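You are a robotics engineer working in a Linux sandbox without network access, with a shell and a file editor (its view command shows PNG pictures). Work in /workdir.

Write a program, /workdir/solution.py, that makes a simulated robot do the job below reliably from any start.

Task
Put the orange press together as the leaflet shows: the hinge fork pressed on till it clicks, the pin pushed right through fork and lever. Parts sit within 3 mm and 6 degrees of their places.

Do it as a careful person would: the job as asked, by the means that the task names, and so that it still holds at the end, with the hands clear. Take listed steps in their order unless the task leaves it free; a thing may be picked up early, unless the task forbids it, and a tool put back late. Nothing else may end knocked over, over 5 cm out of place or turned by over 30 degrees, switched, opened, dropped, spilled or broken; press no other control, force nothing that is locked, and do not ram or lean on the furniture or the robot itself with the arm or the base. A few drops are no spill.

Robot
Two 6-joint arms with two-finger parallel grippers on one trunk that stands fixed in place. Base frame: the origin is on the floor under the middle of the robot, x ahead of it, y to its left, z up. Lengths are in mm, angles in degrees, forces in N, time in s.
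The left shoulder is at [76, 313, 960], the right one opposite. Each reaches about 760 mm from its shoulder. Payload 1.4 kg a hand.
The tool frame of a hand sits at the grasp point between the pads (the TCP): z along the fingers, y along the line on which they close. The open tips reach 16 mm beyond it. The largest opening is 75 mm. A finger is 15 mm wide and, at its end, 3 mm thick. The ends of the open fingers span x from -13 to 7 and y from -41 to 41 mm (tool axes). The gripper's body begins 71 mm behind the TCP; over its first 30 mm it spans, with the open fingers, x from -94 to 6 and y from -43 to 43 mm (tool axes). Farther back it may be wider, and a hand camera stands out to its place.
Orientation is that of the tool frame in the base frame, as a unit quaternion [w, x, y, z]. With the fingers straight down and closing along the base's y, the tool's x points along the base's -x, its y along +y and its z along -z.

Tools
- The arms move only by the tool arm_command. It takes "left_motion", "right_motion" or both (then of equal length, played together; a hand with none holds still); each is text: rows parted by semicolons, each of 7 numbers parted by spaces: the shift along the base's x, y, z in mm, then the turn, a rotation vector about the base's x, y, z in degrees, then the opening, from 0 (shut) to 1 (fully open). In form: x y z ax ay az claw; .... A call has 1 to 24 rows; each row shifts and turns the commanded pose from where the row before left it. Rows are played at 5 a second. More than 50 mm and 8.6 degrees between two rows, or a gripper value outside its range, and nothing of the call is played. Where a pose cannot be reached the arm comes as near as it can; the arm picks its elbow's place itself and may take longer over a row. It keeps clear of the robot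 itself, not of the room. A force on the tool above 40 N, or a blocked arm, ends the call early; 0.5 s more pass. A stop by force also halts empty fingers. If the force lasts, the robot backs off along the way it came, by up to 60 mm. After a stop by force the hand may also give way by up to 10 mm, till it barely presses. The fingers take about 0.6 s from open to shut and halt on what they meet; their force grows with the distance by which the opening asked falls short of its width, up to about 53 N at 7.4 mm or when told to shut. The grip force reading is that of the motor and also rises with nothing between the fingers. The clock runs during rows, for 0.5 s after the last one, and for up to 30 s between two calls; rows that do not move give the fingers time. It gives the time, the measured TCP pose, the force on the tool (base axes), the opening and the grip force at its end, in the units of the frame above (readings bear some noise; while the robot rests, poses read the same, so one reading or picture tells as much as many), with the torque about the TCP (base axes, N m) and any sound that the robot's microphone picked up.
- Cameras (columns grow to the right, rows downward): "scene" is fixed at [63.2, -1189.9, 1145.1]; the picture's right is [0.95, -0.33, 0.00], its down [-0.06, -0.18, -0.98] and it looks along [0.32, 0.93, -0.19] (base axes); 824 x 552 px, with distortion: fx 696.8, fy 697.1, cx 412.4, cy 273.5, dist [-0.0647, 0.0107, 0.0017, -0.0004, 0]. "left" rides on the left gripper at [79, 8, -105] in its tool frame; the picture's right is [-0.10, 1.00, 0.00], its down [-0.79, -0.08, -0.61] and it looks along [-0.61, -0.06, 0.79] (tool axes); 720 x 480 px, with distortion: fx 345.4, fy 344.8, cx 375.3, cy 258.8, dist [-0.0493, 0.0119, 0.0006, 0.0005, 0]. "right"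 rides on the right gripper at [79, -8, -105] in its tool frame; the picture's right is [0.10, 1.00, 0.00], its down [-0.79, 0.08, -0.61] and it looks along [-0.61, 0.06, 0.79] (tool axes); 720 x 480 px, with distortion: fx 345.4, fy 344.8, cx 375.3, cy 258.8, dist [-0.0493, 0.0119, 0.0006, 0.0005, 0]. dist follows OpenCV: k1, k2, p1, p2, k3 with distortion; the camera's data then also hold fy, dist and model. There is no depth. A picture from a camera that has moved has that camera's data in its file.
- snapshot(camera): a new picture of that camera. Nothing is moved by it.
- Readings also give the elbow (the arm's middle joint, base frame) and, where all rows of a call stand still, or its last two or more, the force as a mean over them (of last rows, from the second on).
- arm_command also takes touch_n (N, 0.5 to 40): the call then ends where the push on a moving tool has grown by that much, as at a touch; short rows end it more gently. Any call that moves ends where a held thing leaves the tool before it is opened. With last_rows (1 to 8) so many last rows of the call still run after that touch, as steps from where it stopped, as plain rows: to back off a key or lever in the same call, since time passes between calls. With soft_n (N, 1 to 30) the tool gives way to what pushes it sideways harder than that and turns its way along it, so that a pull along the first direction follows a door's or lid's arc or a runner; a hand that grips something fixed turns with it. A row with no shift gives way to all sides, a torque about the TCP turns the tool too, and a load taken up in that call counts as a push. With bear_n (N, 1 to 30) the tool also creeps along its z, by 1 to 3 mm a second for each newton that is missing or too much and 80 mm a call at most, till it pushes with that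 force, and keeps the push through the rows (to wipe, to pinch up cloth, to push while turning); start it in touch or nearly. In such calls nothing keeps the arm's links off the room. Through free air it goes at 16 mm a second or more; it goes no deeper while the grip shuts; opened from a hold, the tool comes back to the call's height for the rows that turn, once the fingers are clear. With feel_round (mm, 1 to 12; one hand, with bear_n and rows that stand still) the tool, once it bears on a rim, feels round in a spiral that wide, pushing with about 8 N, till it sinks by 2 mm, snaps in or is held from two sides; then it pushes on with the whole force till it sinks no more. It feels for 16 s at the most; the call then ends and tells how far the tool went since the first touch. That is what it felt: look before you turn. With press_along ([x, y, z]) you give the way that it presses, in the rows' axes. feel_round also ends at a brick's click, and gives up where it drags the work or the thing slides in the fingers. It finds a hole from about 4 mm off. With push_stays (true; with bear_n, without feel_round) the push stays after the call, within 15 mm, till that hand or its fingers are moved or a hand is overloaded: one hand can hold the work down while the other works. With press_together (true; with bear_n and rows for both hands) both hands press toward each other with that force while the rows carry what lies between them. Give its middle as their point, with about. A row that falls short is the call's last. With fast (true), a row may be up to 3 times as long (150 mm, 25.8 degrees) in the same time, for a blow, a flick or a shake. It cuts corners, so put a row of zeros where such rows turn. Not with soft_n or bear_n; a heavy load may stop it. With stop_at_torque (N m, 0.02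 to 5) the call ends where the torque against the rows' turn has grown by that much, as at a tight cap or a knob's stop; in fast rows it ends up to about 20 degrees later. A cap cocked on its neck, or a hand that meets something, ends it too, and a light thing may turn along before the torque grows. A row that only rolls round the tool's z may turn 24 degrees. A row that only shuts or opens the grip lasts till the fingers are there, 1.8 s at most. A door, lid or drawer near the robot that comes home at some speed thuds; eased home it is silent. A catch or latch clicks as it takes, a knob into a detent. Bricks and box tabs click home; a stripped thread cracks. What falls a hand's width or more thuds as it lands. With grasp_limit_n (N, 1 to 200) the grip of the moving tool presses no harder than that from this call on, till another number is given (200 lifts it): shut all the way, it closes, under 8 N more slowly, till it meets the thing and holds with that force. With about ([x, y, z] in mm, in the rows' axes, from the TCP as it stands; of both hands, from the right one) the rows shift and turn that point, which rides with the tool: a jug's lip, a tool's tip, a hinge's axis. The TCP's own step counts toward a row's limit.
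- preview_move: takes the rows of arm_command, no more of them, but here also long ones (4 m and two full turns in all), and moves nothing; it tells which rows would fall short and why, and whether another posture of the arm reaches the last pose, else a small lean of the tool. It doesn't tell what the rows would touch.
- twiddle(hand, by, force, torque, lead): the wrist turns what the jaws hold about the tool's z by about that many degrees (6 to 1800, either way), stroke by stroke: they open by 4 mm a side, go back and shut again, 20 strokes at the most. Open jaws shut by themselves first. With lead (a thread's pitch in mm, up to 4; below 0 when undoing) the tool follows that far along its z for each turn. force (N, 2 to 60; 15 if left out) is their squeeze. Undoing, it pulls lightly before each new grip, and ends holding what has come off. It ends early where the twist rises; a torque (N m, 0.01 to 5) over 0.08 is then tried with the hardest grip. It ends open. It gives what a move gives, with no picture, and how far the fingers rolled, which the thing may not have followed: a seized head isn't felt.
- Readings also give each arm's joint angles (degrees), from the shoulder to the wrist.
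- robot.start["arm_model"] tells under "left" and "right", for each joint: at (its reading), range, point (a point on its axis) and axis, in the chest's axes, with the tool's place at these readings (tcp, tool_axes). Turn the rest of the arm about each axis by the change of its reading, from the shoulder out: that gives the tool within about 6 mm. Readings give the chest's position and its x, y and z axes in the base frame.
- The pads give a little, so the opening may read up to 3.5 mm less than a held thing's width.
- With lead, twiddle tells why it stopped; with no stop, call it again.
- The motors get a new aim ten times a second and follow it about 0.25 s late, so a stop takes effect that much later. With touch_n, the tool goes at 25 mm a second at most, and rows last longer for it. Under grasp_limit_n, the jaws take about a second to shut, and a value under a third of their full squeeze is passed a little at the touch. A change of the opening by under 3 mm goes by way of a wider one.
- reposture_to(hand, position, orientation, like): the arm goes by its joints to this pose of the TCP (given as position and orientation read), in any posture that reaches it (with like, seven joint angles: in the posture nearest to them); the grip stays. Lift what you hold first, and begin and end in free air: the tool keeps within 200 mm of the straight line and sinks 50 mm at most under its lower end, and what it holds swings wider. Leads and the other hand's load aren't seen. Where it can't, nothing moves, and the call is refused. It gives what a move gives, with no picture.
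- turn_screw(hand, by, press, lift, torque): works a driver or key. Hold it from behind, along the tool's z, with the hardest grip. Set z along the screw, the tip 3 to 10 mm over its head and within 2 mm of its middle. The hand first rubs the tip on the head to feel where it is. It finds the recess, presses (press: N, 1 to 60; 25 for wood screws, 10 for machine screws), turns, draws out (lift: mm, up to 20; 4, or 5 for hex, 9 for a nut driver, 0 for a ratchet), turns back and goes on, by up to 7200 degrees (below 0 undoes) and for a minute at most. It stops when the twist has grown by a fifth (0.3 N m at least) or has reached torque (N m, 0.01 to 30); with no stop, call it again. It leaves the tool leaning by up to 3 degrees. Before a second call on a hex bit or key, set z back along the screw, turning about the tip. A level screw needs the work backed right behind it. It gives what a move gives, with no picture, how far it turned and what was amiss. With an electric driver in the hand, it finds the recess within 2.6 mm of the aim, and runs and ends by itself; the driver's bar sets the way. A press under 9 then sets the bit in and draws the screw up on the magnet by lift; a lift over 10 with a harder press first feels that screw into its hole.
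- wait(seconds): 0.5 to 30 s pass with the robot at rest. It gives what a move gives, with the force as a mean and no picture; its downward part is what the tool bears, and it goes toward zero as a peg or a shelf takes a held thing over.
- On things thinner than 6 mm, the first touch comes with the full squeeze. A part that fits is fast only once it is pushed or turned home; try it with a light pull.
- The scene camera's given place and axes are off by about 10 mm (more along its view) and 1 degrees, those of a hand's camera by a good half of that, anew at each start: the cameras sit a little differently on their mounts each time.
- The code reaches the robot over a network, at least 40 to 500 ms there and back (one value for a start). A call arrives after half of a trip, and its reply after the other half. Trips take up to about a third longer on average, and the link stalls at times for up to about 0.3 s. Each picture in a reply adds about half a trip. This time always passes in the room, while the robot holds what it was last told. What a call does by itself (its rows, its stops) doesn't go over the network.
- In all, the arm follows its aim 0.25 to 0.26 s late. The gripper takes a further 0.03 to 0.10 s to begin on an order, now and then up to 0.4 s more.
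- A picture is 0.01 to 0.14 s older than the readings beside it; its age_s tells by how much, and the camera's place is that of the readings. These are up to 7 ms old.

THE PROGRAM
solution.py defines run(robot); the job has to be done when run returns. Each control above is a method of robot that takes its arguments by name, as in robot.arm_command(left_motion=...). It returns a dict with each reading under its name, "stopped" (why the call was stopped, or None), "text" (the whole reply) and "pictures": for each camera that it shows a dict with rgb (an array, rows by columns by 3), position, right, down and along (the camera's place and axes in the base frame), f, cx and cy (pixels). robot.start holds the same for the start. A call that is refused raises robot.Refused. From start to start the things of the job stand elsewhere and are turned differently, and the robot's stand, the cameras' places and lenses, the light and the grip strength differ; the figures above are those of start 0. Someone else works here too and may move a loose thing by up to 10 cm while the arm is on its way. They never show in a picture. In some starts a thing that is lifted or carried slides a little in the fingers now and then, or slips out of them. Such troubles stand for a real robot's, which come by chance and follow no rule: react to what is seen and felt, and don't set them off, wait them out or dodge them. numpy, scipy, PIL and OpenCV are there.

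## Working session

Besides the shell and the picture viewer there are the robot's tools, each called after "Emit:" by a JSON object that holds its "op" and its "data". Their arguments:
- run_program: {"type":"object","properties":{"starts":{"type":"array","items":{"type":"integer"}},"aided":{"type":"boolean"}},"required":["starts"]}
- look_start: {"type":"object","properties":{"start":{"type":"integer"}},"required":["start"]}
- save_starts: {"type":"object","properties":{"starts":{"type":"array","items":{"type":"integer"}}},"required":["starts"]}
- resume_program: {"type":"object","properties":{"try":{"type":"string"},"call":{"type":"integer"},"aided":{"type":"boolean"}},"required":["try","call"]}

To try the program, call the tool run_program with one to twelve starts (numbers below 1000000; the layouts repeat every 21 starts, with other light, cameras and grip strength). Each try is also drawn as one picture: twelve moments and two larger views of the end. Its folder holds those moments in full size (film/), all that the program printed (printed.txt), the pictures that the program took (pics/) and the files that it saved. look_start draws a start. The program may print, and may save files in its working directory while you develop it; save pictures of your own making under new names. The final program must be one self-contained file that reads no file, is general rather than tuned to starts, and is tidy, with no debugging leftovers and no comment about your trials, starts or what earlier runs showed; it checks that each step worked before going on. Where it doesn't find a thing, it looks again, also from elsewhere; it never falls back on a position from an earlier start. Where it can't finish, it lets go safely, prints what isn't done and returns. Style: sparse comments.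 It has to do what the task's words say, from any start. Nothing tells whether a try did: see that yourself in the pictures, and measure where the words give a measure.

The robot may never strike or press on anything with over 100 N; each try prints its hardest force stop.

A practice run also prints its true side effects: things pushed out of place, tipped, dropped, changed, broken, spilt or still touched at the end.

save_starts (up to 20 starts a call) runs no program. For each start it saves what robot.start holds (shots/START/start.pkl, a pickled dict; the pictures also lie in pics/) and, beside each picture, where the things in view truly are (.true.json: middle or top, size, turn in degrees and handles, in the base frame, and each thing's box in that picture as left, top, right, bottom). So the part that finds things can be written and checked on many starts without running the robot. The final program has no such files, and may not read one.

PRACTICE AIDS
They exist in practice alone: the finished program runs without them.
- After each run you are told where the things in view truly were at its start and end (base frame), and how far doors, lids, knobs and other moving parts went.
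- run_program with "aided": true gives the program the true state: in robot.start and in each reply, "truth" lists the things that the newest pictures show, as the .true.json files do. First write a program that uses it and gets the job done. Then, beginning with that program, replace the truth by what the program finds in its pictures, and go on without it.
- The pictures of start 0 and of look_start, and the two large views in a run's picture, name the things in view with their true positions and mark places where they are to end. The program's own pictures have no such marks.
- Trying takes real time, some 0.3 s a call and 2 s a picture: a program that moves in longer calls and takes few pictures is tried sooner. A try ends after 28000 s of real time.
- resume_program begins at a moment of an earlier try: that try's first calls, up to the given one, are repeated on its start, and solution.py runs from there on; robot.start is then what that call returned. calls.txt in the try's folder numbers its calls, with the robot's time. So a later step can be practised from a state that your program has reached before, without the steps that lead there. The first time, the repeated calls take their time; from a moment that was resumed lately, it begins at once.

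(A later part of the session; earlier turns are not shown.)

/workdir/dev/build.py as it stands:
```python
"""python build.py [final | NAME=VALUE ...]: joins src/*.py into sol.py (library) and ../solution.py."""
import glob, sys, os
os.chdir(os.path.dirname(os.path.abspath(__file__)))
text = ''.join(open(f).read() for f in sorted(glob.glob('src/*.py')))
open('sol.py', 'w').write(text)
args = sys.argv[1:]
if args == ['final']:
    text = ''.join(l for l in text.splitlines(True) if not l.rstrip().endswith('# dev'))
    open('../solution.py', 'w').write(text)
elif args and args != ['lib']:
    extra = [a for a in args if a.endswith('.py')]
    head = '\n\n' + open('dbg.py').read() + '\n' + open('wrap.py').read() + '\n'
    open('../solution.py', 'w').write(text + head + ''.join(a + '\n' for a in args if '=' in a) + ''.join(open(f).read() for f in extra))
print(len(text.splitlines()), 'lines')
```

```bash
cd /workdir/dev; wc -l src/*; cat src/j_job.py
```

```text
   100 src/a_geo.py
    95 src/b_mesh.py
   224 src/c_kit.py
   359 src/d_vision.py
   300 src/e_arm.py
   237 src/f_plan.py
   122 src/g_find.py
   164 src/h_room.py
   378 src/i_parts.py
   334 src/j_job.py
  2313 total


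# ---------------------------------------------------------------- the job

HOVER = 10.


class Unsure(Exception):
    pass


class Job(Bench):
    def __init__(self, robot):
        super().__init__(robot)
        self.pushed = set()

    def post_observer(self, name, leg):
        """Puts the free hand's camera where it sees the joint across the holding hand's line of sight."""
        arm, part, axis, goal = leg.arm, self.kit[name], self.axis(name), self.goal(name)
        eye, focus = self.other(arm), apply(goal, part.mouth) - axis * part.travel
        blind = focus - (arm.tool @ arm.mount)[:3, 3]
        tight = part.tight @ goal[:3, :3].T
        blind = unit(blind @ tight.T @ tight)
        q, cameras = viewpoints(eye, focus - 15 * Z, 170, 330, 2500, self.rng.integers(1 << 30))
        ray = focus - cameras[:, :3, 3]
        score = 2 * norm(cross(unit(ray), blind), axis=1) - 2 * np.abs(unit(ray)[:, 2] + .4)
        score -= norm(ray, axis=1) / 250 + .1 * norm(q - eye.q, axis=1)
        seat = goal @ inv(arm.hold)
        way = [nudge(arm.tool, gap(arm.tool, seat) * t) for t in np.linspace(0, 1, 5)] + [backed(seat, leg.way_out, 55)]
        swept = [arm.skin(k) for k in arm.joints(np.array(way))]
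        space = Space(eye, np.vstack([self.obstacles(), *swept]), floor=TABLE + 40)
        hand = [Body(arm.fingers, arm.tool)]
        picks = [k for k in np.argsort(-score)[:150] if space.clearance(q[k:k + 1], eye.width)[0] > 20][:20]
        for k in sorted(picks, key=lambda k: -score[k] - 2 * clarity(eye.imagine(cameras[k]), focus, 40, hand, False))[:4]:
            if self.move(eye, q[k]):
                return [arm, eye]
        return [arm]

    def measure(self, name, arms, far=False):
        """Fits a part and the press in fresh views; the first arm may hold the part.
        Returns the part's outlines, or none if the press is not where it should be."""
        body, built, arm = self.parts[name], self.built(), arms[0]
        views = [a.look() for a in arms]
        poses, hand = [v.T for v in views], Body(arm.fingers, arm.tool)
        others = self.bodies() + [hand]
        for view in views if far else ():
            self.align(view)
        hand.T = views[0].T @ inv(arm.mount)
        if arm.load is body:
            body.T = hand.T @ arm.hold
        ties = [Tie(v, 2, .5, T=T) for v, T in zip(views, poses)] + [Tie(b, .6, .6) for b in built[1:]]
        ties += [self.in_hand(views[0], .6) if arm.load is body else steady(body, .5)]
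        outlines, _ = fit([(v, b) for v in views for b in built + [body]], ties, others, (8, 5, 3, 2, 2))
        for view in views:
            if support([o for o in outlines if o.view is view]) > .4:
                view.arm.trust(view)
        if arm.load is body:
            arm.hold = inv(arm.tool) @ body.T
        log('measure', ' '.join('%.2f/%d' % (o.support(), len(o.P)) for o in outlines), *[gap(T, v.T)[:3] for v, T in zip(views, poses)]); shot('measure', outlines, body)  # dev
        placed = support([o for o in outlines if o.body is not body]) > .35
        return [o for o in outlines if o.body is body and placed]

    def track(self, name, arms, far=False):
        """The offset of the held part from its seat, as seen now."""
        outlines = self.measure(name, arms, far)
        if support(outlines) < .6 or any(len(o.P) > 25 and o.support() < .5 for o in outlines):
            self.feel(*arms)
            if support(self.measure(name, arms, True)) < .35:
                raise Unsure
        return self.offset(name)

    def short(self, name, arm, distance):
        """The tool pose that holds a part so far short of its seat."""
        return shifted(self.goal(name), -self.axis(name) * distance) @ inv(arm.hold)

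    def poise(self, name, arms, aim):
        """Holds the mouth of a part just short of the seat's, off to the side by aim. Returns how far it has to go."""
        arm, part, R = arms[0], self.kit[name], self.goal(name)[:3, :3]
        weights = (.75 * part.tight.T @ part.tight + .25 * np.eye(3)) @ R.T
        room = 6 if name == 'lever' else 3
        for _ in range(4):
            T = shifted(self.short(name, arm, part.travel + room), R @ aim)
            arm.settle(T, .55, 14, R @ part.way, apply(arm.hold, part.mouth), weights)
            along, aside, _ = self.track(name, arms)
            log('poised %.1f' % arm.miss, '%.1f' % (along - part.travel), aside, '%.1f' % _)  # dev
            if norm(weights @ R @ (aside + aim)) < .8:
                break
            room += 3 * (along < part.travel + 1.5)
        return along - part.travel

    def push(self, name, arm, T, force, rub=0.):
        """Leans on the work from the tool pose T with a force in the press's axes.
        With rub, the part goes round once and wobbles, so that a chamfer may catch or a jam come loose."""
        part, goal = self.kit[name], self.goal(name)
        R, entrance = goal[:3, :3], goal @ shift(part.mouth - part.way * part.travel)
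        loop = rub * circle(1, 12)[np.arange(14 if rub else 1) % 12]
        sides = loop[:, :len(part.tight)] @ part.tight
        turns = np.radians(.6 * cross(part.way, sides) + np.outer(.8 * rub * np.sin(np.arange(len(loop))), part.way))
        poses = [entrance @ pose(rotv(turn), side) @ inv(entrance) @ T for side, turn in zip(sides, turns)]
        return arm.press(np.array(poses), apply(arm.hold, part.mouth), (force + .6 * sides) @ R.T)

    def enter(self, name, leg, arms):
        """Starts the held part on its way into the seat, trying round the place where it seems to be."""
        arm, part = arms[0], self.kit[name]
        for attempt, sidestep in enumerate((0, 1.1, -1.1, 0, -2.2, 2.2, 0, 1.1, -1.1)):
            if attempt in (3, 6):
                arms[:] = self.post_observer(name, leg)
            # The soft arm skids on what it misses, so it aims where the skid leads across the opening.
            mouth, q = apply(arm.hold, part.mouth), arm.q
            yielded = apply(arm.tools(q + arm.give(q, mouth, self.axis(name)))[0], mouth) - apply(arm.tool, mouth)
            yielded = yielded @ self.goal(name)[:3, :3]
            skid = part.tight.T @ part.tight @ yielded / (yielded @ part.way)
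            across = cross(part.way, unit(skid)) if len(part.tight) > 1 else part.tight[0]
            aim = unit(skid) * min(1.6 * norm(skid), 1.3) + sidestep * across - 1.5 * part.stop
            log('skid', skid, aim)  # dev
            if self.feel_in(name, arms, aim):
                return
        raise Unsure

    def feel_in(self, name, arms, aim):
        arm, part, axis = arms[0], self.kit[name], self.axis(name)
        ahead, poised = self.poise(name, arms, aim), arm.tool
        if norm(part.tight @ self.offset(name)[1]) > 7:
            return False
        arm.steer(shifted(arm.aimed, axis * (ahead + 5)), 2)
        log('touch', '%.1f' % (self.offset(name)[0] - part.travel), self.offset(name)[1], arm.force)  # dev
        for rub in (0, .8, 1.5, 2.2, 3):
            self.push(name, arm, shifted(poised, axis * (gap(poised, arm.tool)[:3] @ axis + 1)), 2.2 * part.way, rub)
            along, aside, _ = self.offset(name)
            log('rub', rub, '%.1f' % (along - part.travel), aside, arm.force)  # dev
            if along < part.travel - 5 or norm(part.tight @ aside) > 5:
                break
        along = self.track(name, arms)[0]
        log('entered', rub, '%.1f' % (along - part.travel), self.offset(name)[1], '%.1f' % self.offset(name)[2], arm.force)  # dev
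        return along < part.travel - 4

    def slide_in(self, name, arm):
        """Moves an entered part on for as long as it goes freely, keeping it off its side stop."""
        part, before, along = self.kit[name], np.inf, self.offset(name)[0]
        while 3 < along < before - 4:
            T = self.short(name, arm, max(along - part.stride, -1))
            self.push(name, arm, shifted(T, self.goal(name)[:3, :3] @ part.stop * -1.5), 0 * Z)
            before, along = along, self.offset(name)[0]
            log('slid %.1f' % along, self.offset(name)[1], arm.force)  # dev
        return along

    def check_course(self, name):
        along, aside, tilt = self.offset(name)
        if along < -6 or norm(aside) > 18 or tilt > 15:
            raise Unsure

    def push_home(self, name, leg, arms):
        """Pushes a part on, harder and with a rub where it sticks, until it is in its seat; the fork has to click."""
        arm, part, along, before = arms[0], self.kit[name], self.offset(name)[0], np.inf
        for k, share_of_force in enumerate((.2, .35, .5, .65, .8, 1, 1)):
            self.check_course(name)
            before = self.slide_in(name, arm) if along < before - 1.5 else along
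            force = share_of_force * (part.push if before < 3 else norm(part.push) * part.way)
            rub = min(1 + k / 2, 3) * (before > 3 or k > 1)
            if self.push(name, arm, self.short(name, arm, max(before - 2, -1)), force, rub) == 'out of reach':
                arms[:] = self.post_observer(name, leg)
            along, aside, _ = self.track(name, arms, True)
            log('home', k, rub, '%.1f' % along, aside, '%.1f' % _, arm.force, arm.heard)  # dev
            if before < 3 and along < 1.4 and aside @ part.stop < .8 and (name != 'fork' or 'snap' in arm.heard):
                break
        self.check_course(name)
        if along < (1.5 if name == 'fork' else 3):
            self.pushed.add(name)
        elif along > max(part.travel - 14, 5):
            if name == 'pin':
                self.pushed.discard('lever')
                self.seated.remove('lever')
            raise Unsure

    def swing(self):
        """How far the middle of the lever is off the press's centre line."""
        lever = self.parts['lever']
        return apply(inv(self.base.T) @ lever.T, lever.shape.middle)[1]

    def straighten(self, arms):
        """Turns the held lever, within the play of the hinge, until it lies along the press."""
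        arm, middle = arms[0], arms[0].load.shape.middle
        for _ in range(3):
            log('swing %.1f' % self.swing(), self.offset('lever'))  # dev
            if abs(self.swing()) < 1:
                return
            T = arm.load.T @ pose(rotv(-self.swing() / middle[0] * Z)) @ inv(arm.hold)
            arm.settle(T, .5, 4, point=apply(arm.hold, middle), weights=self.base.T[:3, 1:2].T)
            self.track('lever', arms)

    def centre(self, arms):
        """Sets the held strainer down anew, within the play that it and the funnel have, until it is under the dome."""
        arm, place = arms[0], self.base.T @ self.kit['strainer'].seat
        for k in range(3):
            off = (place - arm.load.T)[:3, 3] * [1, 1, 0]
            log('centre', off @ place[:3, :3], self.offset('strainer'))  # dev
            if norm(off) < .8:
                return
            arm.settle(shifted(arm.tool, off + .5 * Z * (k == 0)), .4, 6, -Z, arm.hold[:3, 3], np.diag([1, 1, .3]))
            self.track('strainer', arms)
        log('centre end', (place - arm.load.T)[:3, 3] @ place[:3, :3])  # dev

    def withdraw(self, name, arm):
        """Draws a held part back off the press. False if it is better left there, being far in, pinned or stuck."""
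        part, along = self.kit[name], self.offset(name)[0]
        if self.engaged(name) and along < max(part.travel - 14, 5) or name == 'lever' and 'pin' in self.seated:
            return False
        arm.steer(shifted(arm.tool, -self.axis(name) * max(part.travel + HOVER + 15 - along, 10)))
        return apart(arm.tool, arm.aimed)[0] < 20

    def fit_on(self, name, leg):
        arm, part, body = leg.arm, self.kit[name], self.parts[name]
        engaged = self.engaged(name)
        arm.hold, arm.heard = arm.hold @ part.twin(body.T if engaged else leg.target, self.goal(name)), ''
        body.T = arm.tool @ arm.hold
        if not engaged and not self.carry(arm, self.short(name, arm, part.travel + HOVER) @ arm.hold):
            return False
        arms = self.post_observer(name, leg)
        mark('hover_' + name, (self, leg, arms))  # dev
        try:
            self.track(name, arms, True)
            if not engaged:
                self.enter(name, leg, arms)
            self.push_home(name, leg, arms)
            if name == 'strainer' and name in self.pushed:
                self.centre(arms)
            if name == 'lever' and name in self.pushed:
                self.straighten(arms)
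        except Unsure:
            log('UNSURE')  # dev
            if self.withdraw(name, arm):
                return False
        self.let_go(arm, leg.grasp.width + 14, leg.way_out)
        body.rest = None
        if support(self.measure(name, arms, True)) < .4 or not self.in_seat(name):
            self.failures.append((arm, name, leg.grasp.entry))
            self.lose(name)
        return True

    def in_seat(self, name, slack=1.):
        along, aside, tilt = self.offset(name)
        log('seat?', name, '%.1f' % along, aside, '%.1f' % tilt)  # dev
        home = name in self.pushed or name not in ('fork', 'lever')
        swing = abs(self.swing()) if name == 'lever' else 0
        if name == 'lever': log('swing? %.1f' % self.swing())  # dev
        return home and max(along / 2.2, -along / 4, norm(aside) / 2.5, tilt / 4.5, swing / 2) < slack

    def advance(self, name):
        """One carry of a part toward its seat."""
        part, body, goal, engaged = self.kit[name], self.parts[name], self.goal(name), self.engaged(name)
        goals = [goal @ inv(part.twin(body.T, goal))] if engaged else [goal @ S for S in part.alike]
        planner = Planner(self.arms, part, body.T, goals, self.axis(name), self.obstacles(body), self.bodies(body),
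                          lambda arm: self.handicap(name, arm))
        leg = planner.first_leg(iter(()) if engaged else self.spots(name))
        if leg is None:
            if apply(body.T, body.shape.V)[:, 2].min() < TABLE + 22 and not engaged:
                self.rake(name)
            return self.balk(name, 'cannot be reached')
        log('leg', name, leg.arm.side, 'hops', leg.hops, 'cost %.1f' % leg.cost, 'grasp', leg.grasp.T[:3, 3], leg.grasp.T[:3, 1], leg.grasp.T[:3, 2], leg.way_in, leg.way_out, leg.onward and ('HANDOVER', leg.target[:3, 3], leg.onward.grasp.T[:3, 3], leg.onward.final))  # dev
        arm = leg.arm
        self.park(self.other(arm))
        if not self.take(name, leg):
            return
        if not engaged:
            arm.steer(backed(arm.aimed, leg.way_in, 45), 8)
        held = engaged or self.feel(arm)
        while held and leg.onward is not None:
            held = self.hand_over(name, leg)
            leg = leg.onward if held else leg
        if not (held and (self.fit_on if leg.final else self.set_down)(name, leg)):
            self.put_back(name, leg)
            self.inspect()

    def inspect(self):
        """Looks the press over from both sides, and strikes off the parts that are not in their seats."""
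        middle, built = apply(self.base.T, (-50, 0, 110)), self.built()
        views = [self.look_at(arm, middle, 100, 230, 330, ignore=built, steep=.4) for arm in self.arms]
        views = [view for view in views if view is not None]
        for view in views:
            self.align(view)
        ties = [Tie(v, 2, .5) for v in views] + [Tie(b, 2, 2) for b in built[1:]]
        outlines, _ = fit([(v, b) for v in views for b in built], ties, self.bodies(), (8, 5, 3, 2, 2))
        shot('inspect', outlines)  # dev
        for name in self.seated[:]:
            own = [o for o in outlines if o.body is self.parts[name]]
            log('inspect', name, '%.2f' % support(own), sum(len(o.P) for o in own))  # dev
            unseen = sum(len(o.P) for o in own) > 40 and support(own) < .3
            if CARRIERS.get(name) in self.missing() and not unseen:
                self.seated.remove(name)
            elif unseen or not self.in_seat(name, 1.2):
                self.seated.remove(name)
                self.lose(name)

    def work(self):
        if self.base is None:
            self.survey()
        rounds = dict.fromkeys(self.kit, 0)
        while self.missing():
            name = self.missing()[0]
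            mark('plan_' + name, self)  # dev
            rounds[name] += 1
            if rounds[name] > 24:
                raise Stuck(f'the {name} could not be fitted')
            while name not in self.parts:
                self.seek(name)
            if self.in_seat(name):
                self.seated.append(name)
                if name in ('fork', 'lever', 'pin'):
                    self.inspect()
                continue
            try:
                self.advance(name)
            except Dropped:
                log('DROPPED', name, apply(self.parts[name].T, self.parts[name].shape.middle))  # dev
                self.lose(name)

    def leave(self):
        """Lets go of what is still held, on the press if it is well in and else on the table, and takes the hands away."""
        for arm in self.arms:
            for name in [name for name, body in self.parts.items() if body is arm.load]:
                with suppress(Dropped, arm.robot.Refused):
                    self.let_go(arm, arm.width + 14, 0) if self.engaged(name) else self.put_away(name, arm)
        for arm in self.arms:
            with suppress(Dropped, arm.robot.Refused):
                self.park(arm)


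def run(robot):
    job = Job(robot)
    try:
        job.work()
    except Exception as trouble:
        print(f"Not done: {', '.join(job.missing())} ({trouble}).")
    job.leave()
```

```bash
cd /workdir/dev; cat src/h_room.py src/i_parts.py
```

```text
# ---------------------------------------------------------------- the room

# Hand poses high over the bench: x, distance to the arm's side, heading, lean.
LOOKOUTS = ((340, 170, -25, 20), (350, 60, -40, 25), (340, 200, -10, 10), (330, 220, 10, 25), (330, 50, -60, 10))


class Stuck(Exception):
    pass


class Room:
    """What is known of the bench, and how the arms move over it."""

    def __init__(self, robot):
        self.arms, self.kit = [Arm(robot, side) for side in ('left', 'right')], make_kit()
        self.base, self.leaflet, self.parts = None, None, {}
        self.floor, self.clutter, self.margin = TABLE + 150, np.array([[2000., 0, 0]]), np.zeros(GRID.shape[:2])
        self.rng = np.random.default_rng(0)

    def other(self, arm):
        return self.arms[arm is self.arms[0]]

    def bodies(self, *but):
        return [b for b in (self.base, self.leaflet, *self.parts.values()) if b is not None and b not in but]

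    def obstacles(self, *but):
        points = [self.clutter] + [apply(b.T, b.shape.cloud(4 + 6 * (b is self.leaflet))) for b in self.bodies(*but)]
        if self.base is not None and self.leaflet is None:
            points += [apply(self.base.T @ shift(x, 100, 0), leaflet_shape().cloud(15)) for x in (-200, 80)]
        return np.vstack(points)

    def space(self, arm):
        points = np.r_[self.obstacles(arm.load), self.other(arm).skin(self.other(arm).q)]
        if arm.load is None:
            return Space(arm, points, floor=self.floor)
        return Space(arm, points, apply(arm.hold, arm.load.shape.cloud(8)), self.floor)

    def move(self, arm, q, rest=2, shoo=True):
        """Takes the arm to a posture by a clear way, sending the other arm aside if need be. False if there is none."""
        arm.bias = np.eye(4)
        way, other = self.space(arm).path(arm.q, q, max(arm.width, arm.opening)), self.other(arm)
        stopped = 'out of reach'
        if way is not None:
            arm.parked = False
            stopped = arm.play(np.r_[way[1:-1:2], [q]], rest)
            if not stopped and rest and apart(arm.tool, arm.aimed)[0] > 20:
                log('move fell short', arm.side, apart(arm.tool, arm.aimed))  # dev
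                arm.steer(arm.tool)
                return False
        else:  # dev
            log('no way', arm.side, np.degrees(q))  # dev
        if stopped == 'out of reach' and shoo and other.load is None and not other.parked:
            self.park(other, False)
            return self.move(arm, q, rest, False)
        return not stopped

    def park(self, arm, shoo=True):
        if not arm.parked:
            arm.parked = self.move(arm, arm.joints(pose(aim(0, 10), (300, arm.sign * 430, 985)))[0], 0, shoo)

    def look_at(self, arm, target, radius, near, far, merit=lambda q: 0, ignore=(), steep=.7):
        """A view of a place from where it shows freely, or None."""
        q, cameras = viewpoints(arm, target, near, far, seed=self.rng.integers(1 << 30))
        if not len(q):
            return None
        space, others = self.space(arm), self.bodies(*ignore)
        score = merit(q) - .25 * norm(q - arm.q, axis=1) + 1.5 * np.minimum(-cameras[:, 2, 2], steep)
        picks = [k for k in np.argsort(-score)[:60] if space.clearance(q[k:k + 1], arm.width)[0] > 30][:12]
        score[picks] += [3 * clarity(arm.imagine(cameras[k]), target, radius, others, False) for k in picks]
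        for k in sorted(picks, key=lambda k: -score[k])[:3]:
            if self.move(arm, q[k]):
                return arm.look()

    def survey(self):
        views = []
        for arm in self.arms:
            views += self.first_sight(arm)
            for _ in range(10):
                seen = np.array([v.q for v in views if v.arm is arm])
                novelty = lambda q: 1.5 * np.minimum(norm((q[:, None] - seen) * [1, 1, 1, 1, 1, .6], axis=2).min(1), 1.5)
                view = self.look_at(arm, apply(self.base.T, (-50, 0, 50)), 110, 270, 400, novelty, [self.base])
                if view is not None:
                    views.append(view)
                    self.sight_base(view, 50 if len(arm.sightings) < 3 else 24)
                if len(arm.sightings) > 5:
                    break
            for x, y in ((620, 270), (340, 230)):
                views.append(self.look_at(arm, np.array([x, arm.sign * y, TABLE]), 130, 300, 400))
            self.park(arm)
        views = [v for v in views if v is not None]
        for view in views:
            view.T = view.arm.tools(view.q)[0] @ view.arm.mount
        mark('survey', (self, views))  # dev
        self.find_leaflet(views)
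        self.find_parts(views)
        self.map_table(views)
        self.floor = TABLE

    def first_sight(self, arm):
        """Places the camera on the hand, and looks round until it has seen the base."""
        views = []
        for x, y, yaw, tilt in LOOKOUTS:
            if not self.move(arm, arm.joints(pose(aim(arm.sign * yaw, tilt), (x, arm.sign * y, 980)))[0]):
                continue
            views.append(arm.look())
            if len(views) == 1:
                arm.grip(0, 4)
                arm.find_mount(views + [arm.look()])
                arm.grip(75, 4)
            score, body = find(BASE, views[-1:], [], slop=5)
            if score > .6:
                if self.base is None:
                    self.base = Body(BASE.shape, on_table(body.T))
                views[-1].T = self.base.T @ inv(body.T) @ views[-1].T
                self.floor = TABLE + 85
                self.sight_base(views[-1], 8)
                return views
        if self.base is None or not views:
            raise Stuck('the base of the press was not found')
        return views

    def sight_base(self, view, reach):
        """Calibrates the arms by a view in which both the plate and the column can be matched."""
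        outlines, _ = register(view, [self.base], reach, spins=(-3, 0, 3) if reach > 30 else (0,))
        start, plate = view.T, shift(apply(self.base.T, BASE.anchor))
        for orbit in np.radians(level(np.r_[circle(2.5, 4), circle(5, 8), [[0, 0]]], 0)):
            column = outlines[0].P[:, 2] > 60
            if support(outlines, 150) > .68 and column.sum() > 20 and outlines[0].support(column) > .55:
                view.arm.sightings.append(sighting(view, outlines, self.base))
                return calibrate(self.arms, self.base)
            view.T = plate @ pose(rotv(orbit)) @ inv(plate) @ start
            outlines, _ = register(view, [self.base], 8)

    def find_leaflet(self, views):
        """The leaflet stands somewhere behind the base."""
        offsets = np.stack(np.meshgrid(np.arange(-180, 181, 5.), np.arange(-50, 61, 4.), 0), -1).reshape(-1, 3)
        offsets, best = offsets @ self.base.T[:3, :3].T, []
        for yaw in np.arange(-8, 9, 2):
            body = Body(leaflet_shape(), self.base.T @ pose(rot(Z, yaw), (-62, 125, 0)), rims_only=True)
            score = sum(o.rate(o.view.project(apply(body.T, o.P) + offsets[:, None]))
                        for o in (Outline(v, body, [self.base], step=15, most=50, margin=-100) for v in views) if len(o.P))
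            best.append((np.max(score), shifted(body.T, offsets[np.argmax(score)])))
        body.T = max(best, key=lambda b: b[0])[1]
        if joint_fit(body, views, [self.base]) > .4:
            self.leaflet = body

    def find_parts(self, views):
        for name in ('lever', 'ring', 'funnel', 'strainer', 'sleeve', 'fork', 'pin'):
            score, body = find(self.kit[name], views, self.bodies(), rests=self.kit[name].rests[:1])
            log('found', name, '%.2f' % score, body and apply(body.T, body.shape.middle))  # dev
            if score > .5:
                self.parts[name] = body

    def map_table(self, views):
        """Notes how much bare wood there is round each place, and the things that are no part of the job."""
        images = lambda v: (v.wood, np.minimum(v.light, v.masks[ORANGE - 1]))
        (wood, clay), _ = table_layers(views, images, self.bodies(), 0, 5)
        prints = [apply(b.T, b.shape.cloud(8))[:, :2] for b in self.parts.values()]
        under = cKDTree(np.vstack(prints or [[0, 0]])).query(GRID)[0] < 25
        self.margin = cv2.distanceTransform(((wood > .5) | under).astype(np.uint8), cv2.DIST_L2, 3) * CELL
        clay = cv2.morphologyEx(((clay > .6) & ~under).astype(np.uint8), cv2.MORPH_OPEN, np.ones((2, 2))) > 0
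        self.clutter = np.vstack([self.clutter] + [level(GRID[clay], TABLE + z) for z in (12, 30)])


# ---------------------------------------------------------------- loose parts

CARRIERS = {'funnel': 'ring', 'strainer': 'funnel', 'lever': 'fork', 'pin': 'fork'}


class Bench(Room):
    """Finding, taking and setting down the parts."""

    def __init__(self, robot):
        super().__init__(robot)
        self.seated, self.failures, self.balked, self.last_seen = [], [], [], {}

    def built(self):
        return [self.base] + [self.parts[name] for name in self.seated]

    def missing(self):
        return [name for name in self.kit if name not in self.seated]

    def axis(self, name):
        return self.goal(name)[:3, :3] @ self.kit[name].way

    def goal(self, name):
        """The seat of a part, on what carries it."""
        below = CARRIERS.get(name)
        if below is None:
            return self.base.T @ self.kit[name].seat
        carrier = self.parts[below].T
        if below == 'funnel':
            carrier = pose(self.base.T[:3, :3], carrier[:3, 3] + 55 * (carrier[:3, 2] - Z))
        return carrier @ inv(self.kit[below].seat) @ self.kit[name].seat

    def offset(self, name):
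        """How far a part is short of its seat, how far its mouth has to go to the side (press axes), and its tilt."""
        part, goal, T = self.kit[name], self.goal(name), self.parts[name].T
        T = T @ part.twin(T, goal)
        d = part.mouth - apply(inv(goal) @ T, part.mouth)
        turn = np.degrees(logr(goal[:3, :3].T @ T[:3, :3]))
        return d @ part.way, d - part.way * (d @ part.way), norm(turn - part.spin * (turn @ part.spin))

    def engaged(self, name):
        part, (along, aside, tilt) = self.kit[name], self.offset(name)
        return -4 < along < part.travel - 3.5 and norm(part.tight @ aside) < 3.5 and norm(aside) < 12 and tilt < 9

    def wood_round(self, points):
        cells = np.rint((points[:, :2] - GRID[0, 0]) / CELL).astype(int)
        return self.margin[tuple(np.clip(cells, 0, np.array(self.margin.shape) - 1).T)]

    def spots(self, name):
        """Poses on bare wood where a part may be set down for a new grasp: upright ones, then all others."""
        part, margin = self.kit[name], self.margin
        taken = cKDTree(self.obstacles(self.parts[name])[:, :2])
        leaning = [resting(part.shape, rot(Z, a) @ [.85, 0, .5]) for a in (0, 90, 180, 270) if name in ('ring', 'strainer')]
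        for rests, stride in ((part.rests[:1], 10), (part.rests[1:] + leaning, 20)):
            places = GRID[::stride, ::stride][margin[::stride, ::stride] > 35]
            places = places[(places[:, 0] > 230) & (places[:, 0] < 620) & (np.abs(places[:, 1]) < 380)]
            places = places[taken.query(places)[0] > 45]
            poses = [pose(rot(Z, yaw), (*p, TABLE)) @ shift(-apply(rest, part.anchor) * [1, 1, 0]) @ rest
                     for p in places for rest in rests for yaw in range(0, 360 // part.turns(rest), 30)]
            yield [T for T in poses if self.wood_round(apply(T, part.shape.cloud(25))).min() > 10]

    def handicap(self, name, arm):
        """Costs for the grasps that are like ones that have failed."""
        G = np.array([g.entry for g in self.kit[name].grasps])
        failed = [T for who, what, T in self.failures if (who, what) == (arm, name)]
        return sum(2.5 * np.exp(-norm((G - T)[:, :3] / [.6, .6, .6, 25], axis=(1, 2)) ** 2) for T in failed)

    def lose(self, name):
        if name in self.parts:
            self.last_seen[name] = self.parts.pop(name).T

    def balk(self, name, why):
        """Has a part looked for anew, unless that has not helped several times."""
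        self.lose(name)
        self.balked.append(name)
        if self.balked.count(name) > 4:
            raise Stuck(f'the {name} {why}')

    def respot(self, name, view):
        """Refits a loose part in a new view, unless it is hidden, searching round its last place if it is not there."""
        def refit(S):
            fresh = Body(body.shape, body.T @ S, body.rest @ S if lying else None)
            outline = Outline(view, fresh, others, step=5, most=120)
            if len(outline.P) < 12:
                return 0, None
            pixels, _ = slide([outline], 24 if lying else 8)
            fresh.T = shifted(fresh.T, view.T[:3, :2] @ (pixels / view.f * np.median(outline.place()[0][:, 2])))
            outlines, _ = fit([(view, fresh)], [steady(fresh, 1.3 if lying else .3)], others, (9, 6, 4, 3, 2, 2))
            log('respot', name, '%.2f' % support(outlines, min(len(outline.P), 40)), gap(body.T, fresh.T) * DEG); shot('respot', outlines)  # dev
            return support(outlines, min(len(outline.P), 40)), fresh

        part, body, lying = self.kit[name], self.parts[name], self.parts[name].rest is not None
        others = self.bodies(body) + [Body(arm.fingers, arm.tool) for arm in self.arms if arm.load is body]
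        if not lying:
            self.align(view)
        score, fresh = refit(np.eye(4))
        if fresh is None:
            return True
        # The fork looks much the same back to front.
        if name == 'fork' and lying and (rival := refit(pose(rot(Z, 180))))[0] > score + .05:
            score, fresh = rival
        if score < .6:
            searched = find(part, [view], others, apply(body.T, body.shape.middle), 160)
            score, fresh = searched if searched[0] > score + .08 * (score > .5) else (score, fresh)
            log('  search', '%.2f' % score, gap(body.T, fresh.T) * DEG)  # dev
        if score > .5:
            twin = part.twin(fresh.T, body.T)
            body.T, body.rest = fresh.T @ twin, None if fresh.rest is None else fresh.rest @ twin
            return True
        self.lose(name)

    def align(self, view):
        """Corrects an arm by its view of the press, if that shows enough of it, or finds that the press has moved."""
        def registered():
            view.T = start
            return support(register(view, built, 20, others, mm=2.5, degrees=.7)[0]) > .5

        others, built, start = self.bodies(), self.built(), view.T
        points, poses = sum(len(Outline(view, b, others).P) for b in built), [b.T for b in built]
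        if points > 60 and registered():
            return view.arm.trust(view)
        view.T = start
        score, base = find(BASE, [view], self.bodies(*built), self.base.T[:3, 3], 250) if points > 150 else (0, None)
        if score > .5 and (apart(base.T, self.base.T)[0] > 8 or apart(base.T, self.base.T)[1] > 4):
            for body in built:
                body.T = on_table(base.T) @ inv(poses[0]) @ body.T
< truncated lines 292-294 >
....arm.trust(view)
            for body, T in zip(built, poses):
                body.T, view.T = T, start

    def seek_on_press(self, name):
        """Looks for a part where it was last seen, on the way to its seat, and cocked in it."""
        def rating(T):
            return sum(slide([Outline(v, Body(part.shape, T), others, step=5, most=120)], 6)[1] for v in views)

        part, best = self.kit[name], (.6, None)
        middle = apply(self.goal(name), part.shape.middle)
        views = [self.look_at(arm, middle, 60, 200, 330, ignore=self.built()) for arm in self.arms]
        views, others = [v for v in views if v is not None], self.bodies()
        for view in views:
            self.align(view)
        short = [shifted(self.goal(name), -self.axis(name) * d) for d in np.arange(0, part.travel, 4)]
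        trials = [Body(part.shape, T, None) for T in [short[0], *sorted(short[1:], key=rating)[-3:], self.last_seen[name]]]
        tilts = np.radians(level(np.r_[circle(12, 6), circle(24, 10)], 0))
        cocked = [nudge(shifted(self.goal(name), part.shape.radius * .7 * norm(t) * Z), np.r_[0, 0, 0, t]) for t in tilts]
        starts = [self.goal(name), self.last_seen[name]] + sorted(cocked, key=rating, reverse=True)[:7]
        roamed = (roam(Body(part.shape, T, None), views, others, 6, 5, (1, .7, .5, .25)) for T in starts if best[0] < .7)
        for body in chain(trials, roamed) if views else ():
            outlines, _ = fit([(v, body) for v in views], [steady(body, .5)], others, (8, 5, 3, 2, 2))
            beyond = apply(inv(self.goal(name)) @ body.T, part.shape.middle) - part.shape.middle
            if beyond @ part.way < 5 or norm(beyond) > 40:
                best = max(best, (support(outlines), body), key=lambda t: t[0])
            log('on press', name, '%.2f' % support(outlines), gap(self.goal(name), body.T) * DEG); shot('press', outlines)  # dev
        return best[1], views

    def seek(self, name):
        """Looks for a part from above, near its last place first and then all over the bench."""
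        part, body, views = self.kit[name], None, []
        plate = apply(self.base.T, (-60, 0, 0))
        places = [np.array([x, y, TABLE]) for x in (380, 600) for y in (-250, 0, 250)] + [plate]
        self.floor = TABLE + 85
        if name in self.last_seen:
            middle = np.r_[apply(self.last_seen[name], part.shape.middle)[:2], TABLE]
            if norm(middle - plate) < 125 or self.balked.count(name) % 2:
                body, views = self.seek_on_press(name)
            places = [middle] * 3 + sorted(places, key=lambda p: norm(p - middle))
        while places and body is None:
            place, known = places.pop(0), np.array([v.T[:3, 3] for v in views[-2:]] + [np.zeros(3)])
            for arm in sorted(self.arms, key=lambda a: -a.sign * place[1]):
                fresh = lambda q: np.minimum(norm((arm.tools(q) @ arm.mount)[:, None, :3, 3] - known, axis=2).min(1), 150) / 100
                view = self.look_at(arm, place, 110, 260, 380, fresh)
                if view is not None:
                    views = views[-2:] + [view]
                    break
            score, body = find(part, views, self.bodies(), place, 330) if views else (0, None)
            if score < .62 and place is plate and views:
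                score, body = max((score, body), find(part, views, self.bodies(), plate=self.base), key=lambda t: t[0])
            log('seek', name, '%.2f' % score, body and (apply(body.T, body.shape.middle), body.T[2, :3]))  # dev
            mark('seek_' + name, (self, views, place))  # dev
            if score < (.72 if len(views) == 1 else .58) - .01 * self.balked.count(name):
                body = None
        self.floor = TABLE
        if body is None:
            return self.balk(name, 'was not found')
        self.parts[name] = body

    def strokes(self, body):
        """Free slides of a body over the table; first those that leave it in the open and well within reach."""
        points, tree, found = apply(body.T, body.shape.cloud(6)), cKDTree(self.obstacles(body)), []
        for d in level(np.r_[circle(40, 20), circle(70, 20), circle(110, 20)], 0):
            room = np.array([tree.query(points + d * t, distance_upper_bound=70)[0] for t in np.linspace(0, 1, 9)])
            rubs, middle = (room < 4).sum(1), points.mean(0) + d
            far = min(norm(middle[:2] - arm.point[0, :2]) for arm in self.arms)
            here, there = self.wood_round(np.array([middle - d, middle]))
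            if rubs.max() <= rubs[0] + 3 and there > min(here - 6, 30):
                found.append((min(room[-1].min(), 60) - max(far - 400, 340 - middle[0], 0) / 2 - norm(d) / 8, d))
        return [d for _, d in sorted(found, key=lambda f: -f[0])]

    def rake_poses(self, arm, body, d, n=1500):
        """Tool poses for the shut fingertips to slide a body by d: over the start, at it, and at the end. Or None."""
        points, rng = apply(body.T, body.shape.cloud(3)), self.rng
        middle, low, top = points.mean(0), points[:, 2].min(), points[:, 2].max()
        central = points[np.argsort(np.abs((points - middle) @ cross(unit(d), Z)))[:len(points) // 3]]
        tips = rng.choice(central, n) - unit(d) * rng.uniform(10, 30, (n, 1))
        tips[:, 2] = low + 7 + (top - low - 13) * rng.uniform(0, 1, n) ** 2
        outward = np.degrees(np.arctan2(*(middle - arm.point[0])[1::-1]))
        angles = rng.uniform([outward - 70, -72, -180], [outward + 70, 0, 180], (n, 3))
        starts = np.tile(np.eye(4), (n, 1, 1))
        starts[:, :3, :3] = Rotation.from_euler('ZYZ', angles, degrees=True).as_matrix() @ aim(0)
        starts[:, :3, 3] = tips - 16 * starts[:, :3, 2]
        sweep = [shift((d + 15 * unit(d)) * t) @ starts for t in np.linspace(0, 1, 7)]
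        poses = np.stack([backed(starts, .8, k) for k in (70, 40, 15)] + sweep + [backed(sweep[-1], .8, 70)], 1)
        Q = arm.joints(poses.reshape(-1, 4, 4)).reshape(n, -1, 6)
        space, own, best = Space(arm, self.obstacles(body)), Space(arm, points), (0, None)
        for k in np.flatnonzero(arm.slack(Q).min(1) > 4)[:150]:
            room = min(own.clearance(Q[k, :4], 0).min(), 10)
            if room > 4 and own.clearance(Q[k, 4:7], 0).min() < 0:
                room = min(room, space.clearance(Q[k], 0).min() + 1)
                best = max(best, ((room > 4) * (room + 10 - (tips[k, 2] - low) / 8), poses[k, [0, 3, -2]]), key=lambda b: b[0])
        return best[1]

    def rake(self, name):
        """Slides a part that cannot be gripped where it lies toward the open table, if there is a way to."""
        body = self.parts[name]
        ways = ((arm, d, self.rake_poses(arm, body, d)) for d in self.strokes(body)[:24] for arm in self.arms)
        for arm, d, (above, start, end) in islice((way for way in ways if way[2] is not None), 3):
            log('rake', name, arm.side, d, start[:3, 3], start[:3, 2])  # dev
            self.park(self.other(arm))
            before, opening, arm.opening = body.T, arm.opening, 0.
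            if self.move(arm, arm.joints(above)[0]):
                if self.respot(name, arm.look()) and apart(before, body.T)[0] < 15:
                    seen = body.T[:3, 3] - before[:3, 3]
                    if arm.settle(shifted(start, seen), 2, 2):
                        arm.steer(shifted(arm.aimed, end[:3, 3] - start[:3, 3]), 6, touch_n=20)
                        body.T = shifted(body.T, d)
                    arm.steer(backed(arm.tool, .8, 70))
                arm.opening = opening
                return
            arm.opening = opening

    def take(self, name, leg):
        """Grips a part. False if it was not where the plan had it, or was missed."""
        arm, grasp, body = leg.arm, leg.grasp, self.parts[name]
        above = backed(leg.origin @ grasp.entry, leg.way_in, 55)
        arm.opening = grasp.open
        if not self.move(arm, arm.joints(above)[0]):
            self.failures.append((arm, name, grasp.entry))
            return False
        free = True
        for looks in range(4):
            found = self.respot(name, arm.look())
            wanted = body.T @ grasp.entry
            if not found or apart(leg.origin @ grasp.entry, wanted)[0] > 18 or apart(leg.origin, body.T)[1] > 10:
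                self.failures += [(arm, name, grasp.entry)] * (looks > 0 or not found)
                arm.steer(above)
                return False
            miss = gap(np.eye(4), inv(wanted) @ arm.tool)
            log('take miss', miss * DEG)  # dev
            if looks == 3 or not free or norm(miss / [2.5, 1.5, 2, .05, .08, .05]) < 1.2:
                break
            if norm(miss[:3]) > 25:
                arm.steer(backed(wanted, leg.way_in, 30), rest=0)
            free = arm.settle(wanted)
        hold = inv(arm.tool) @ body.T
        arm.grip(0, 4)
        log('gripped', arm.width, arm.reply[arm.side + '_grip_force'])  # dev
        if abs(arm.width + 1 - grasp.width) > 4.5 or arm.width < .5:
            arm.grip(grasp.open, 3)
            arm.steer(above)
            self.failures.append((arm, name, grasp.entry))
            self.lose(name)
            return False
        slip = gap(np.eye(4), hold @ grasp.entry) * [1, 0, 1, 0, 1, 0]
        arm.load, arm.hold, arm.pinch = body, nudge(np.eye(4), slip) @ inv(grasp.T), arm.width
        arm.weight = self.kit[name].weight
        return True

    def feel(self, arm, *observers):
        """Finds how a part sits in the hand, where it may have slid and turned between the pads. False if unclear."""
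        views, body, best = [a.look() for a in (arm, *observers)], arm.load, (.4, None)
        others, pairs = self.built() + [Body(arm.fingers, arm.tool) for _ in observers], [(v, body) for v in views]
        if sum(len(Outline(*pair, others).P) for pair in pairs) < 15:
            return True
        sight = unit((apply(arm.hold, body.shape.middle) - arm.mount[:3, 3]) * [1, 0, 1])
        for turns, reach, slop, doubt in (([0], 3, 1, 0), (np.arange(-60, 61, 5), 27, 4, .05)):
            slips = np.array([a * sight + b * cross(sight, Y) for a in np.arange(-reach, reach + 1, 3 / len(views))
                              for b in np.arange(-reach, reach + .1, .75)]) @ arm.tool[:3, :3].T
            trials = []
            for turn in turns:
                body.T = arm.tool @ pose(rot(Y, turn), 6 * Z) @ shift(-6 * Z) @ arm.hold
                outlines = [Outline(*pair, others, step=5, most=90 // len(views)) for pair in pairs]
                rating = sum(o.rate(o.view.project(apply(body.T, o.P) + slips[:, None])) for o in outlines)
                rating *= (1 - norm(slips, axis=1) / 200 - abs(turn) / 600) / max(sum(len(o.P) for o in outlines), 30)
                trials.append((rating.max(), shifted(body.T, slips[rating.argmax()])))
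            for _, body.T in sorted(trials, key=lambda t: -t[0])[:5]:
                outlines, _ = fit(pairs, [self.in_hand(views[0], slop)], others, (9, 6, 4, 3, 2, 2))
                best = max(best, (support(outlines) - doubt, body.T), key=lambda t: t[0])
                log('feel %.2f' % support(outlines), gap(np.eye(4), inv(arm.tool) @ body.T @ inv(arm.hold)) * DEG); shot('feel', outlines)  # dev
            # From the holding hand alone, the shiny pin is easily taken for tilted.
            if best[0] > (.55 if body is self.parts.get('pin') and not observers else .72):
                break
        if best[1] is not None:
            if apart(arm.hold, inv(arm.tool) @ best[1])[0] > 4: log('SLID %.2f' % best[0], gap(arm.hold, inv(arm.tool) @ best[1]) * DEG)  # dev
            arm.hold = inv(arm.tool) @ best[1]
        body.T = arm.tool @ arm.hold
        if best[0] < .6:
            arm.play([])
        return best[1] is not None

    def in_hand(self, view, slop=1.):
        arm, mm, degrees = view.arm, np.array([2.5 * slop, .7, 2.5 * slop]), np.array([2, 5 * slop, 2])
        return Tie(arm.load, mm, degrees, view, np.eye(4), inv(arm.hold), inv(arm.mount))

    def carry(self, arm, T):
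        """Takes the held part to the pose T. False if there is no way or its hold is unclear."""
        return any(self.move(arm, arm.joints(T @ inv(arm.hold))[0]) for _ in range(2)) and self.feel(arm)

    def let_go(self, arm, width, way):
        """Eases the arm, opens the fingers and draws them away."""
        arm.weight = 0
        arm.steer(arm.tool)
        arm.load = None
        arm.grip(width, 3)
        arm.steer(backed(arm.tool, way, 55), 8)

    def hand_over(self, name, leg):
        """Holds a part out until the other hand has it."""
        giver, body = leg.arm, self.parts[name]
        rest, body.rest = body.rest, None
        if not (self.carry(giver, leg.target) and self.take(name, leg.onward)):
            self.parts[name], body.T, body.rest = body, giver.tool @ giver.hold, rest
            return False
        self.let_go(giver, leg.grasp.open, leg.way_out)
        self.park(giver)
        self.feel(leg.onward.arm)
        return True

    def put_back(self, name, leg):
        arm, T = leg.arm, leg.origin @ leg.grasp.entry
        self.failures.append((arm, name, leg.grasp.entry))
        log('put back')  # dev
        if self.parts[name].rest is not None and self.move(arm, arm.joints(backed(T, leg.way_in, 55))[0]):
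            arm.steer(T, 5, touch_n=8)
            self.let_go(arm, leg.grasp.open, leg.way_in)
        else:
            self.put_away(name, arm)
        self.lose(name)

    def put_away(self, name, arm):
        """Lowers a held part, turned as it is, onto the nearest bare wood that the arm can get to."""
        body = self.parts[name]
        points = apply(body.T, body.shape.cloud(12))
        middle, low = points.mean(0), min(points[:, 2].min(), arm.tool[2, 3] - 18)
        places = GRID[::6, ::6][self.margin[::6, ::6] > 50]
        room = np.minimum(cKDTree(self.obstacles(body)[:, :2]).query(places)[0] - body.shape.radius, 50)
        for p in places[np.argsort(norm(places - middle[:2], axis=1) - 8 * room)]:
            T = shifted(arm.tool, np.r_[p - middle[:2], TABLE - low])
            q = arm.joints(np.array([shifted(T, 45 * Z), T]))
            if arm.slack(q).min() > 0 and self.space(arm).clearance(q[:1], 75)[0] > 15 and self.move(arm, q[0]):
                arm.steer(T, 5, touch_n=8)
                break
        self.let_go(arm, arm.width + 24, 0)

    def set_down(self, name, leg):
        arm, body = leg.arm, self.parts[name]
        if not self.carry(arm, backed(leg.target @ inv(arm.hold), leg.way_out, 40) @ arm.hold):
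            return False
        wanted = leg.target @ inv(arm.hold)
        arm.settle(shifted(wanted, 5 * Z), 1.5, 2)
        arm.steer(shifted(wanted, -4 * Z), 2.5)
        log('set down', gap(wanted, arm.tool) * DEG)  # dev
        self.let_go(arm, leg.grasp.open, leg.way_out)
        body.T, body.rest = leg.target, shifted(leg.target, -np.r_[leg.target[:2, 3], TABLE])
        self.respot(name, arm.look())
        return True
```

```bash
cd /workdir/dev; ls ../runs | tail -15; grep -n "inspect\|seat?\|STUCK\|swing" ../runs/045_start129/log.txt | tail -50; cat ed.py; cat res.py
```

```text
044_start224
044_start245
044_start266
045_start126
045_start127
045_start128
045_start129
045_start130
045_start131
045_start132
045_start133
045_start134
045_start135
045_start136
045_start137
58:[125 228s] seat? sleeve -0.1 [-0.5  0.1  0. ] 1.1
59:[125 228s] seat? ring -89.0 [-112.1  -75.8    0. ] 152.4
82:[168 297s] seat? ring 0.7 [-0.5 -0.3  0. ] 1.3
83:[168 297s] seat? ring 0.7 [-0.5 -0.3  0. ] 1.3
84:[168 297s] seat? funnel -57.5 [356.  -47.1   0. ] 1.5
105:[205 356s] seat? funnel -0.1 [-0.8 -1.   0. ] 0.3
106:[205 356s] seat? funnel -0.1 [-0.8 -1.   0. ] 0.3
107:[205 356s] seat? strainer -102.2 [363.  162.3   0. ] 0.3
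129:[243 417s] seat? strainer -0.0 [-1.4 -0.1  0. ] 1.1
130:[243 417s] seat? strainer -0.0 [-1.4 -0.1  0. ] 1.1
131:[243 417s] seat? fork -126.2 [-160.5  126.1    0. ] 51.9
160:[300 501s] seat? fork -0.3 [-0.3  0.4  0. ] 0.4
161:[300 501s] seat? fork -0.3 [-0.3  0.4  0. ] 0.4
162:[304 507s] inspect sleeve 0.79 71
163:[304 507s] seat? sleeve 0.6 [-0.5  0.2  0. ] 0.1
164:[304 507s] inspect ring 0.93 121
165:[304 507s] seat? ring 0.7 [-0.4  0.2  0. ] 1.6
166:[304 507s] inspect funnel 0.87 218
167:[304 507s] seat? funnel 0.2 [0.6 1.3 0. ] 0.5
168:[304 507s] inspect strainer 0.85 121
169:[304 507s] seat? strainer 0.1 [-1.3 -0.3  0. ] 1.1
170:[304 507s] inspect fork 0.86 326
171:[304 507s] seat? fork -0.5 [-0.2  0.4  0. ] 0.5
172:[304 507s] seat? lever -122.6 [221.  193.9   0. ] 87.0
173:[304 507s] swing? -103.6
177:[310 527s] seat? lever -122.1 [303.3 188.6   0. ] 92.5
178:[310 527s] swing? -97.9
201:[350 595s] swing 0.5 (-0.6005609199177613, array([-0.1,  0.3,  0. ]), 0.704540450459624)
203:[355 602s] seat? lever 0.8 [-1.1 -0.2  0. ] 1.7
204:[355 602s] swing? 0.7
205:[355 602s] seat? lever 0.8 [-1.1 -0.2  0. ] 1.7
206:[355 602s] swing? 0.7
207:[359 610s] inspect sleeve 0.37 22
208:[359 610s] seat? sleeve 0.6 [-0.6  0.4  0. ] 0.1
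209:[359 610s] inspect ring 0.95 77
210:[359 610s] seat? ring 0.1 [ 0.7 -0.   0. ] 1.5
211:[359 610s] inspect funnel 0.94 174
212:[359 610s] seat? funnel 0.3 [0.9 0.9 0. ] 0.4
213:[359 610s] inspect strainer 0.00 0
214:[359 610s] seat? strainer 0.1 [-3.1 -0.1  0. ] 1.6
215:[359 610s] inspect fork 0.88 146
216:[359 610s] seat? fork -0.2 [0.6 0.2 0. ] 0.9
217:[359 610s] inspect lever 0.82 348
218:[359 610s] seat? lever 0.2 [ 0.9 -0.1  0. ] 1.3
219:[359 610s] swing? 0.4
234:[363 618s] seat? strainer 0.4 [5.2 4.3 0. ] 19.9
249:[367 637s] seat? strainer -0.7 [-8.   1.7  0. ] 13.3
264:[371 653s] seat? strainer 0.5 [4.6 4.1 0. ] 19.3
279:[375 671s] seat? strainer 1.2 [2.2 8.  0. ] 33.2
286:[379 691s] seat? strainer 1.1 [10.4 -1.5  0. ] 9.9
def _p(f): return '/workdir/dev/src/'+f+('' if f.endswith('.py') else '.py')
def sub(f,a,b,n=1):
    s=open(_p(f)).read(); assert s.count(a)==n,(f,a,s.count(a)); open(_p(f),'w').write(s.replace(a,b))
def cut(f,a,b,new):
    """Replaces from a up to (not including) b; b None = the end."""
    s=open(_p(f)).read(); assert s.count(a)==1,(f,a,s.count(a)); i=s.index(a); j=len(s) if b is None else s.index(b,i+1)
    open(_p(f),'w').write(s[:i]+new+s[j:])
"""python res.py RUN:TAG[:k] ... [x.py]: builds a dev solution that resumes at these marks."""
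import sys,glob,subprocess
M=[]
for a in sys.argv[1:]:
    if ':' in a:
        r,t,*k=a.split(':'); M.append(sorted(glob.glob('/workdir/runs/%s/marks/*%s*'%(r,t)))[int(k[0]) if k else 0]); print(r,M[-1].split('_c')[-1][:-4])
subprocess.run(['python','/workdir/dev/build.py','RESUME=%r'%M]+[a for a in sys.argv[1:] if a.endswith('.py')])
```

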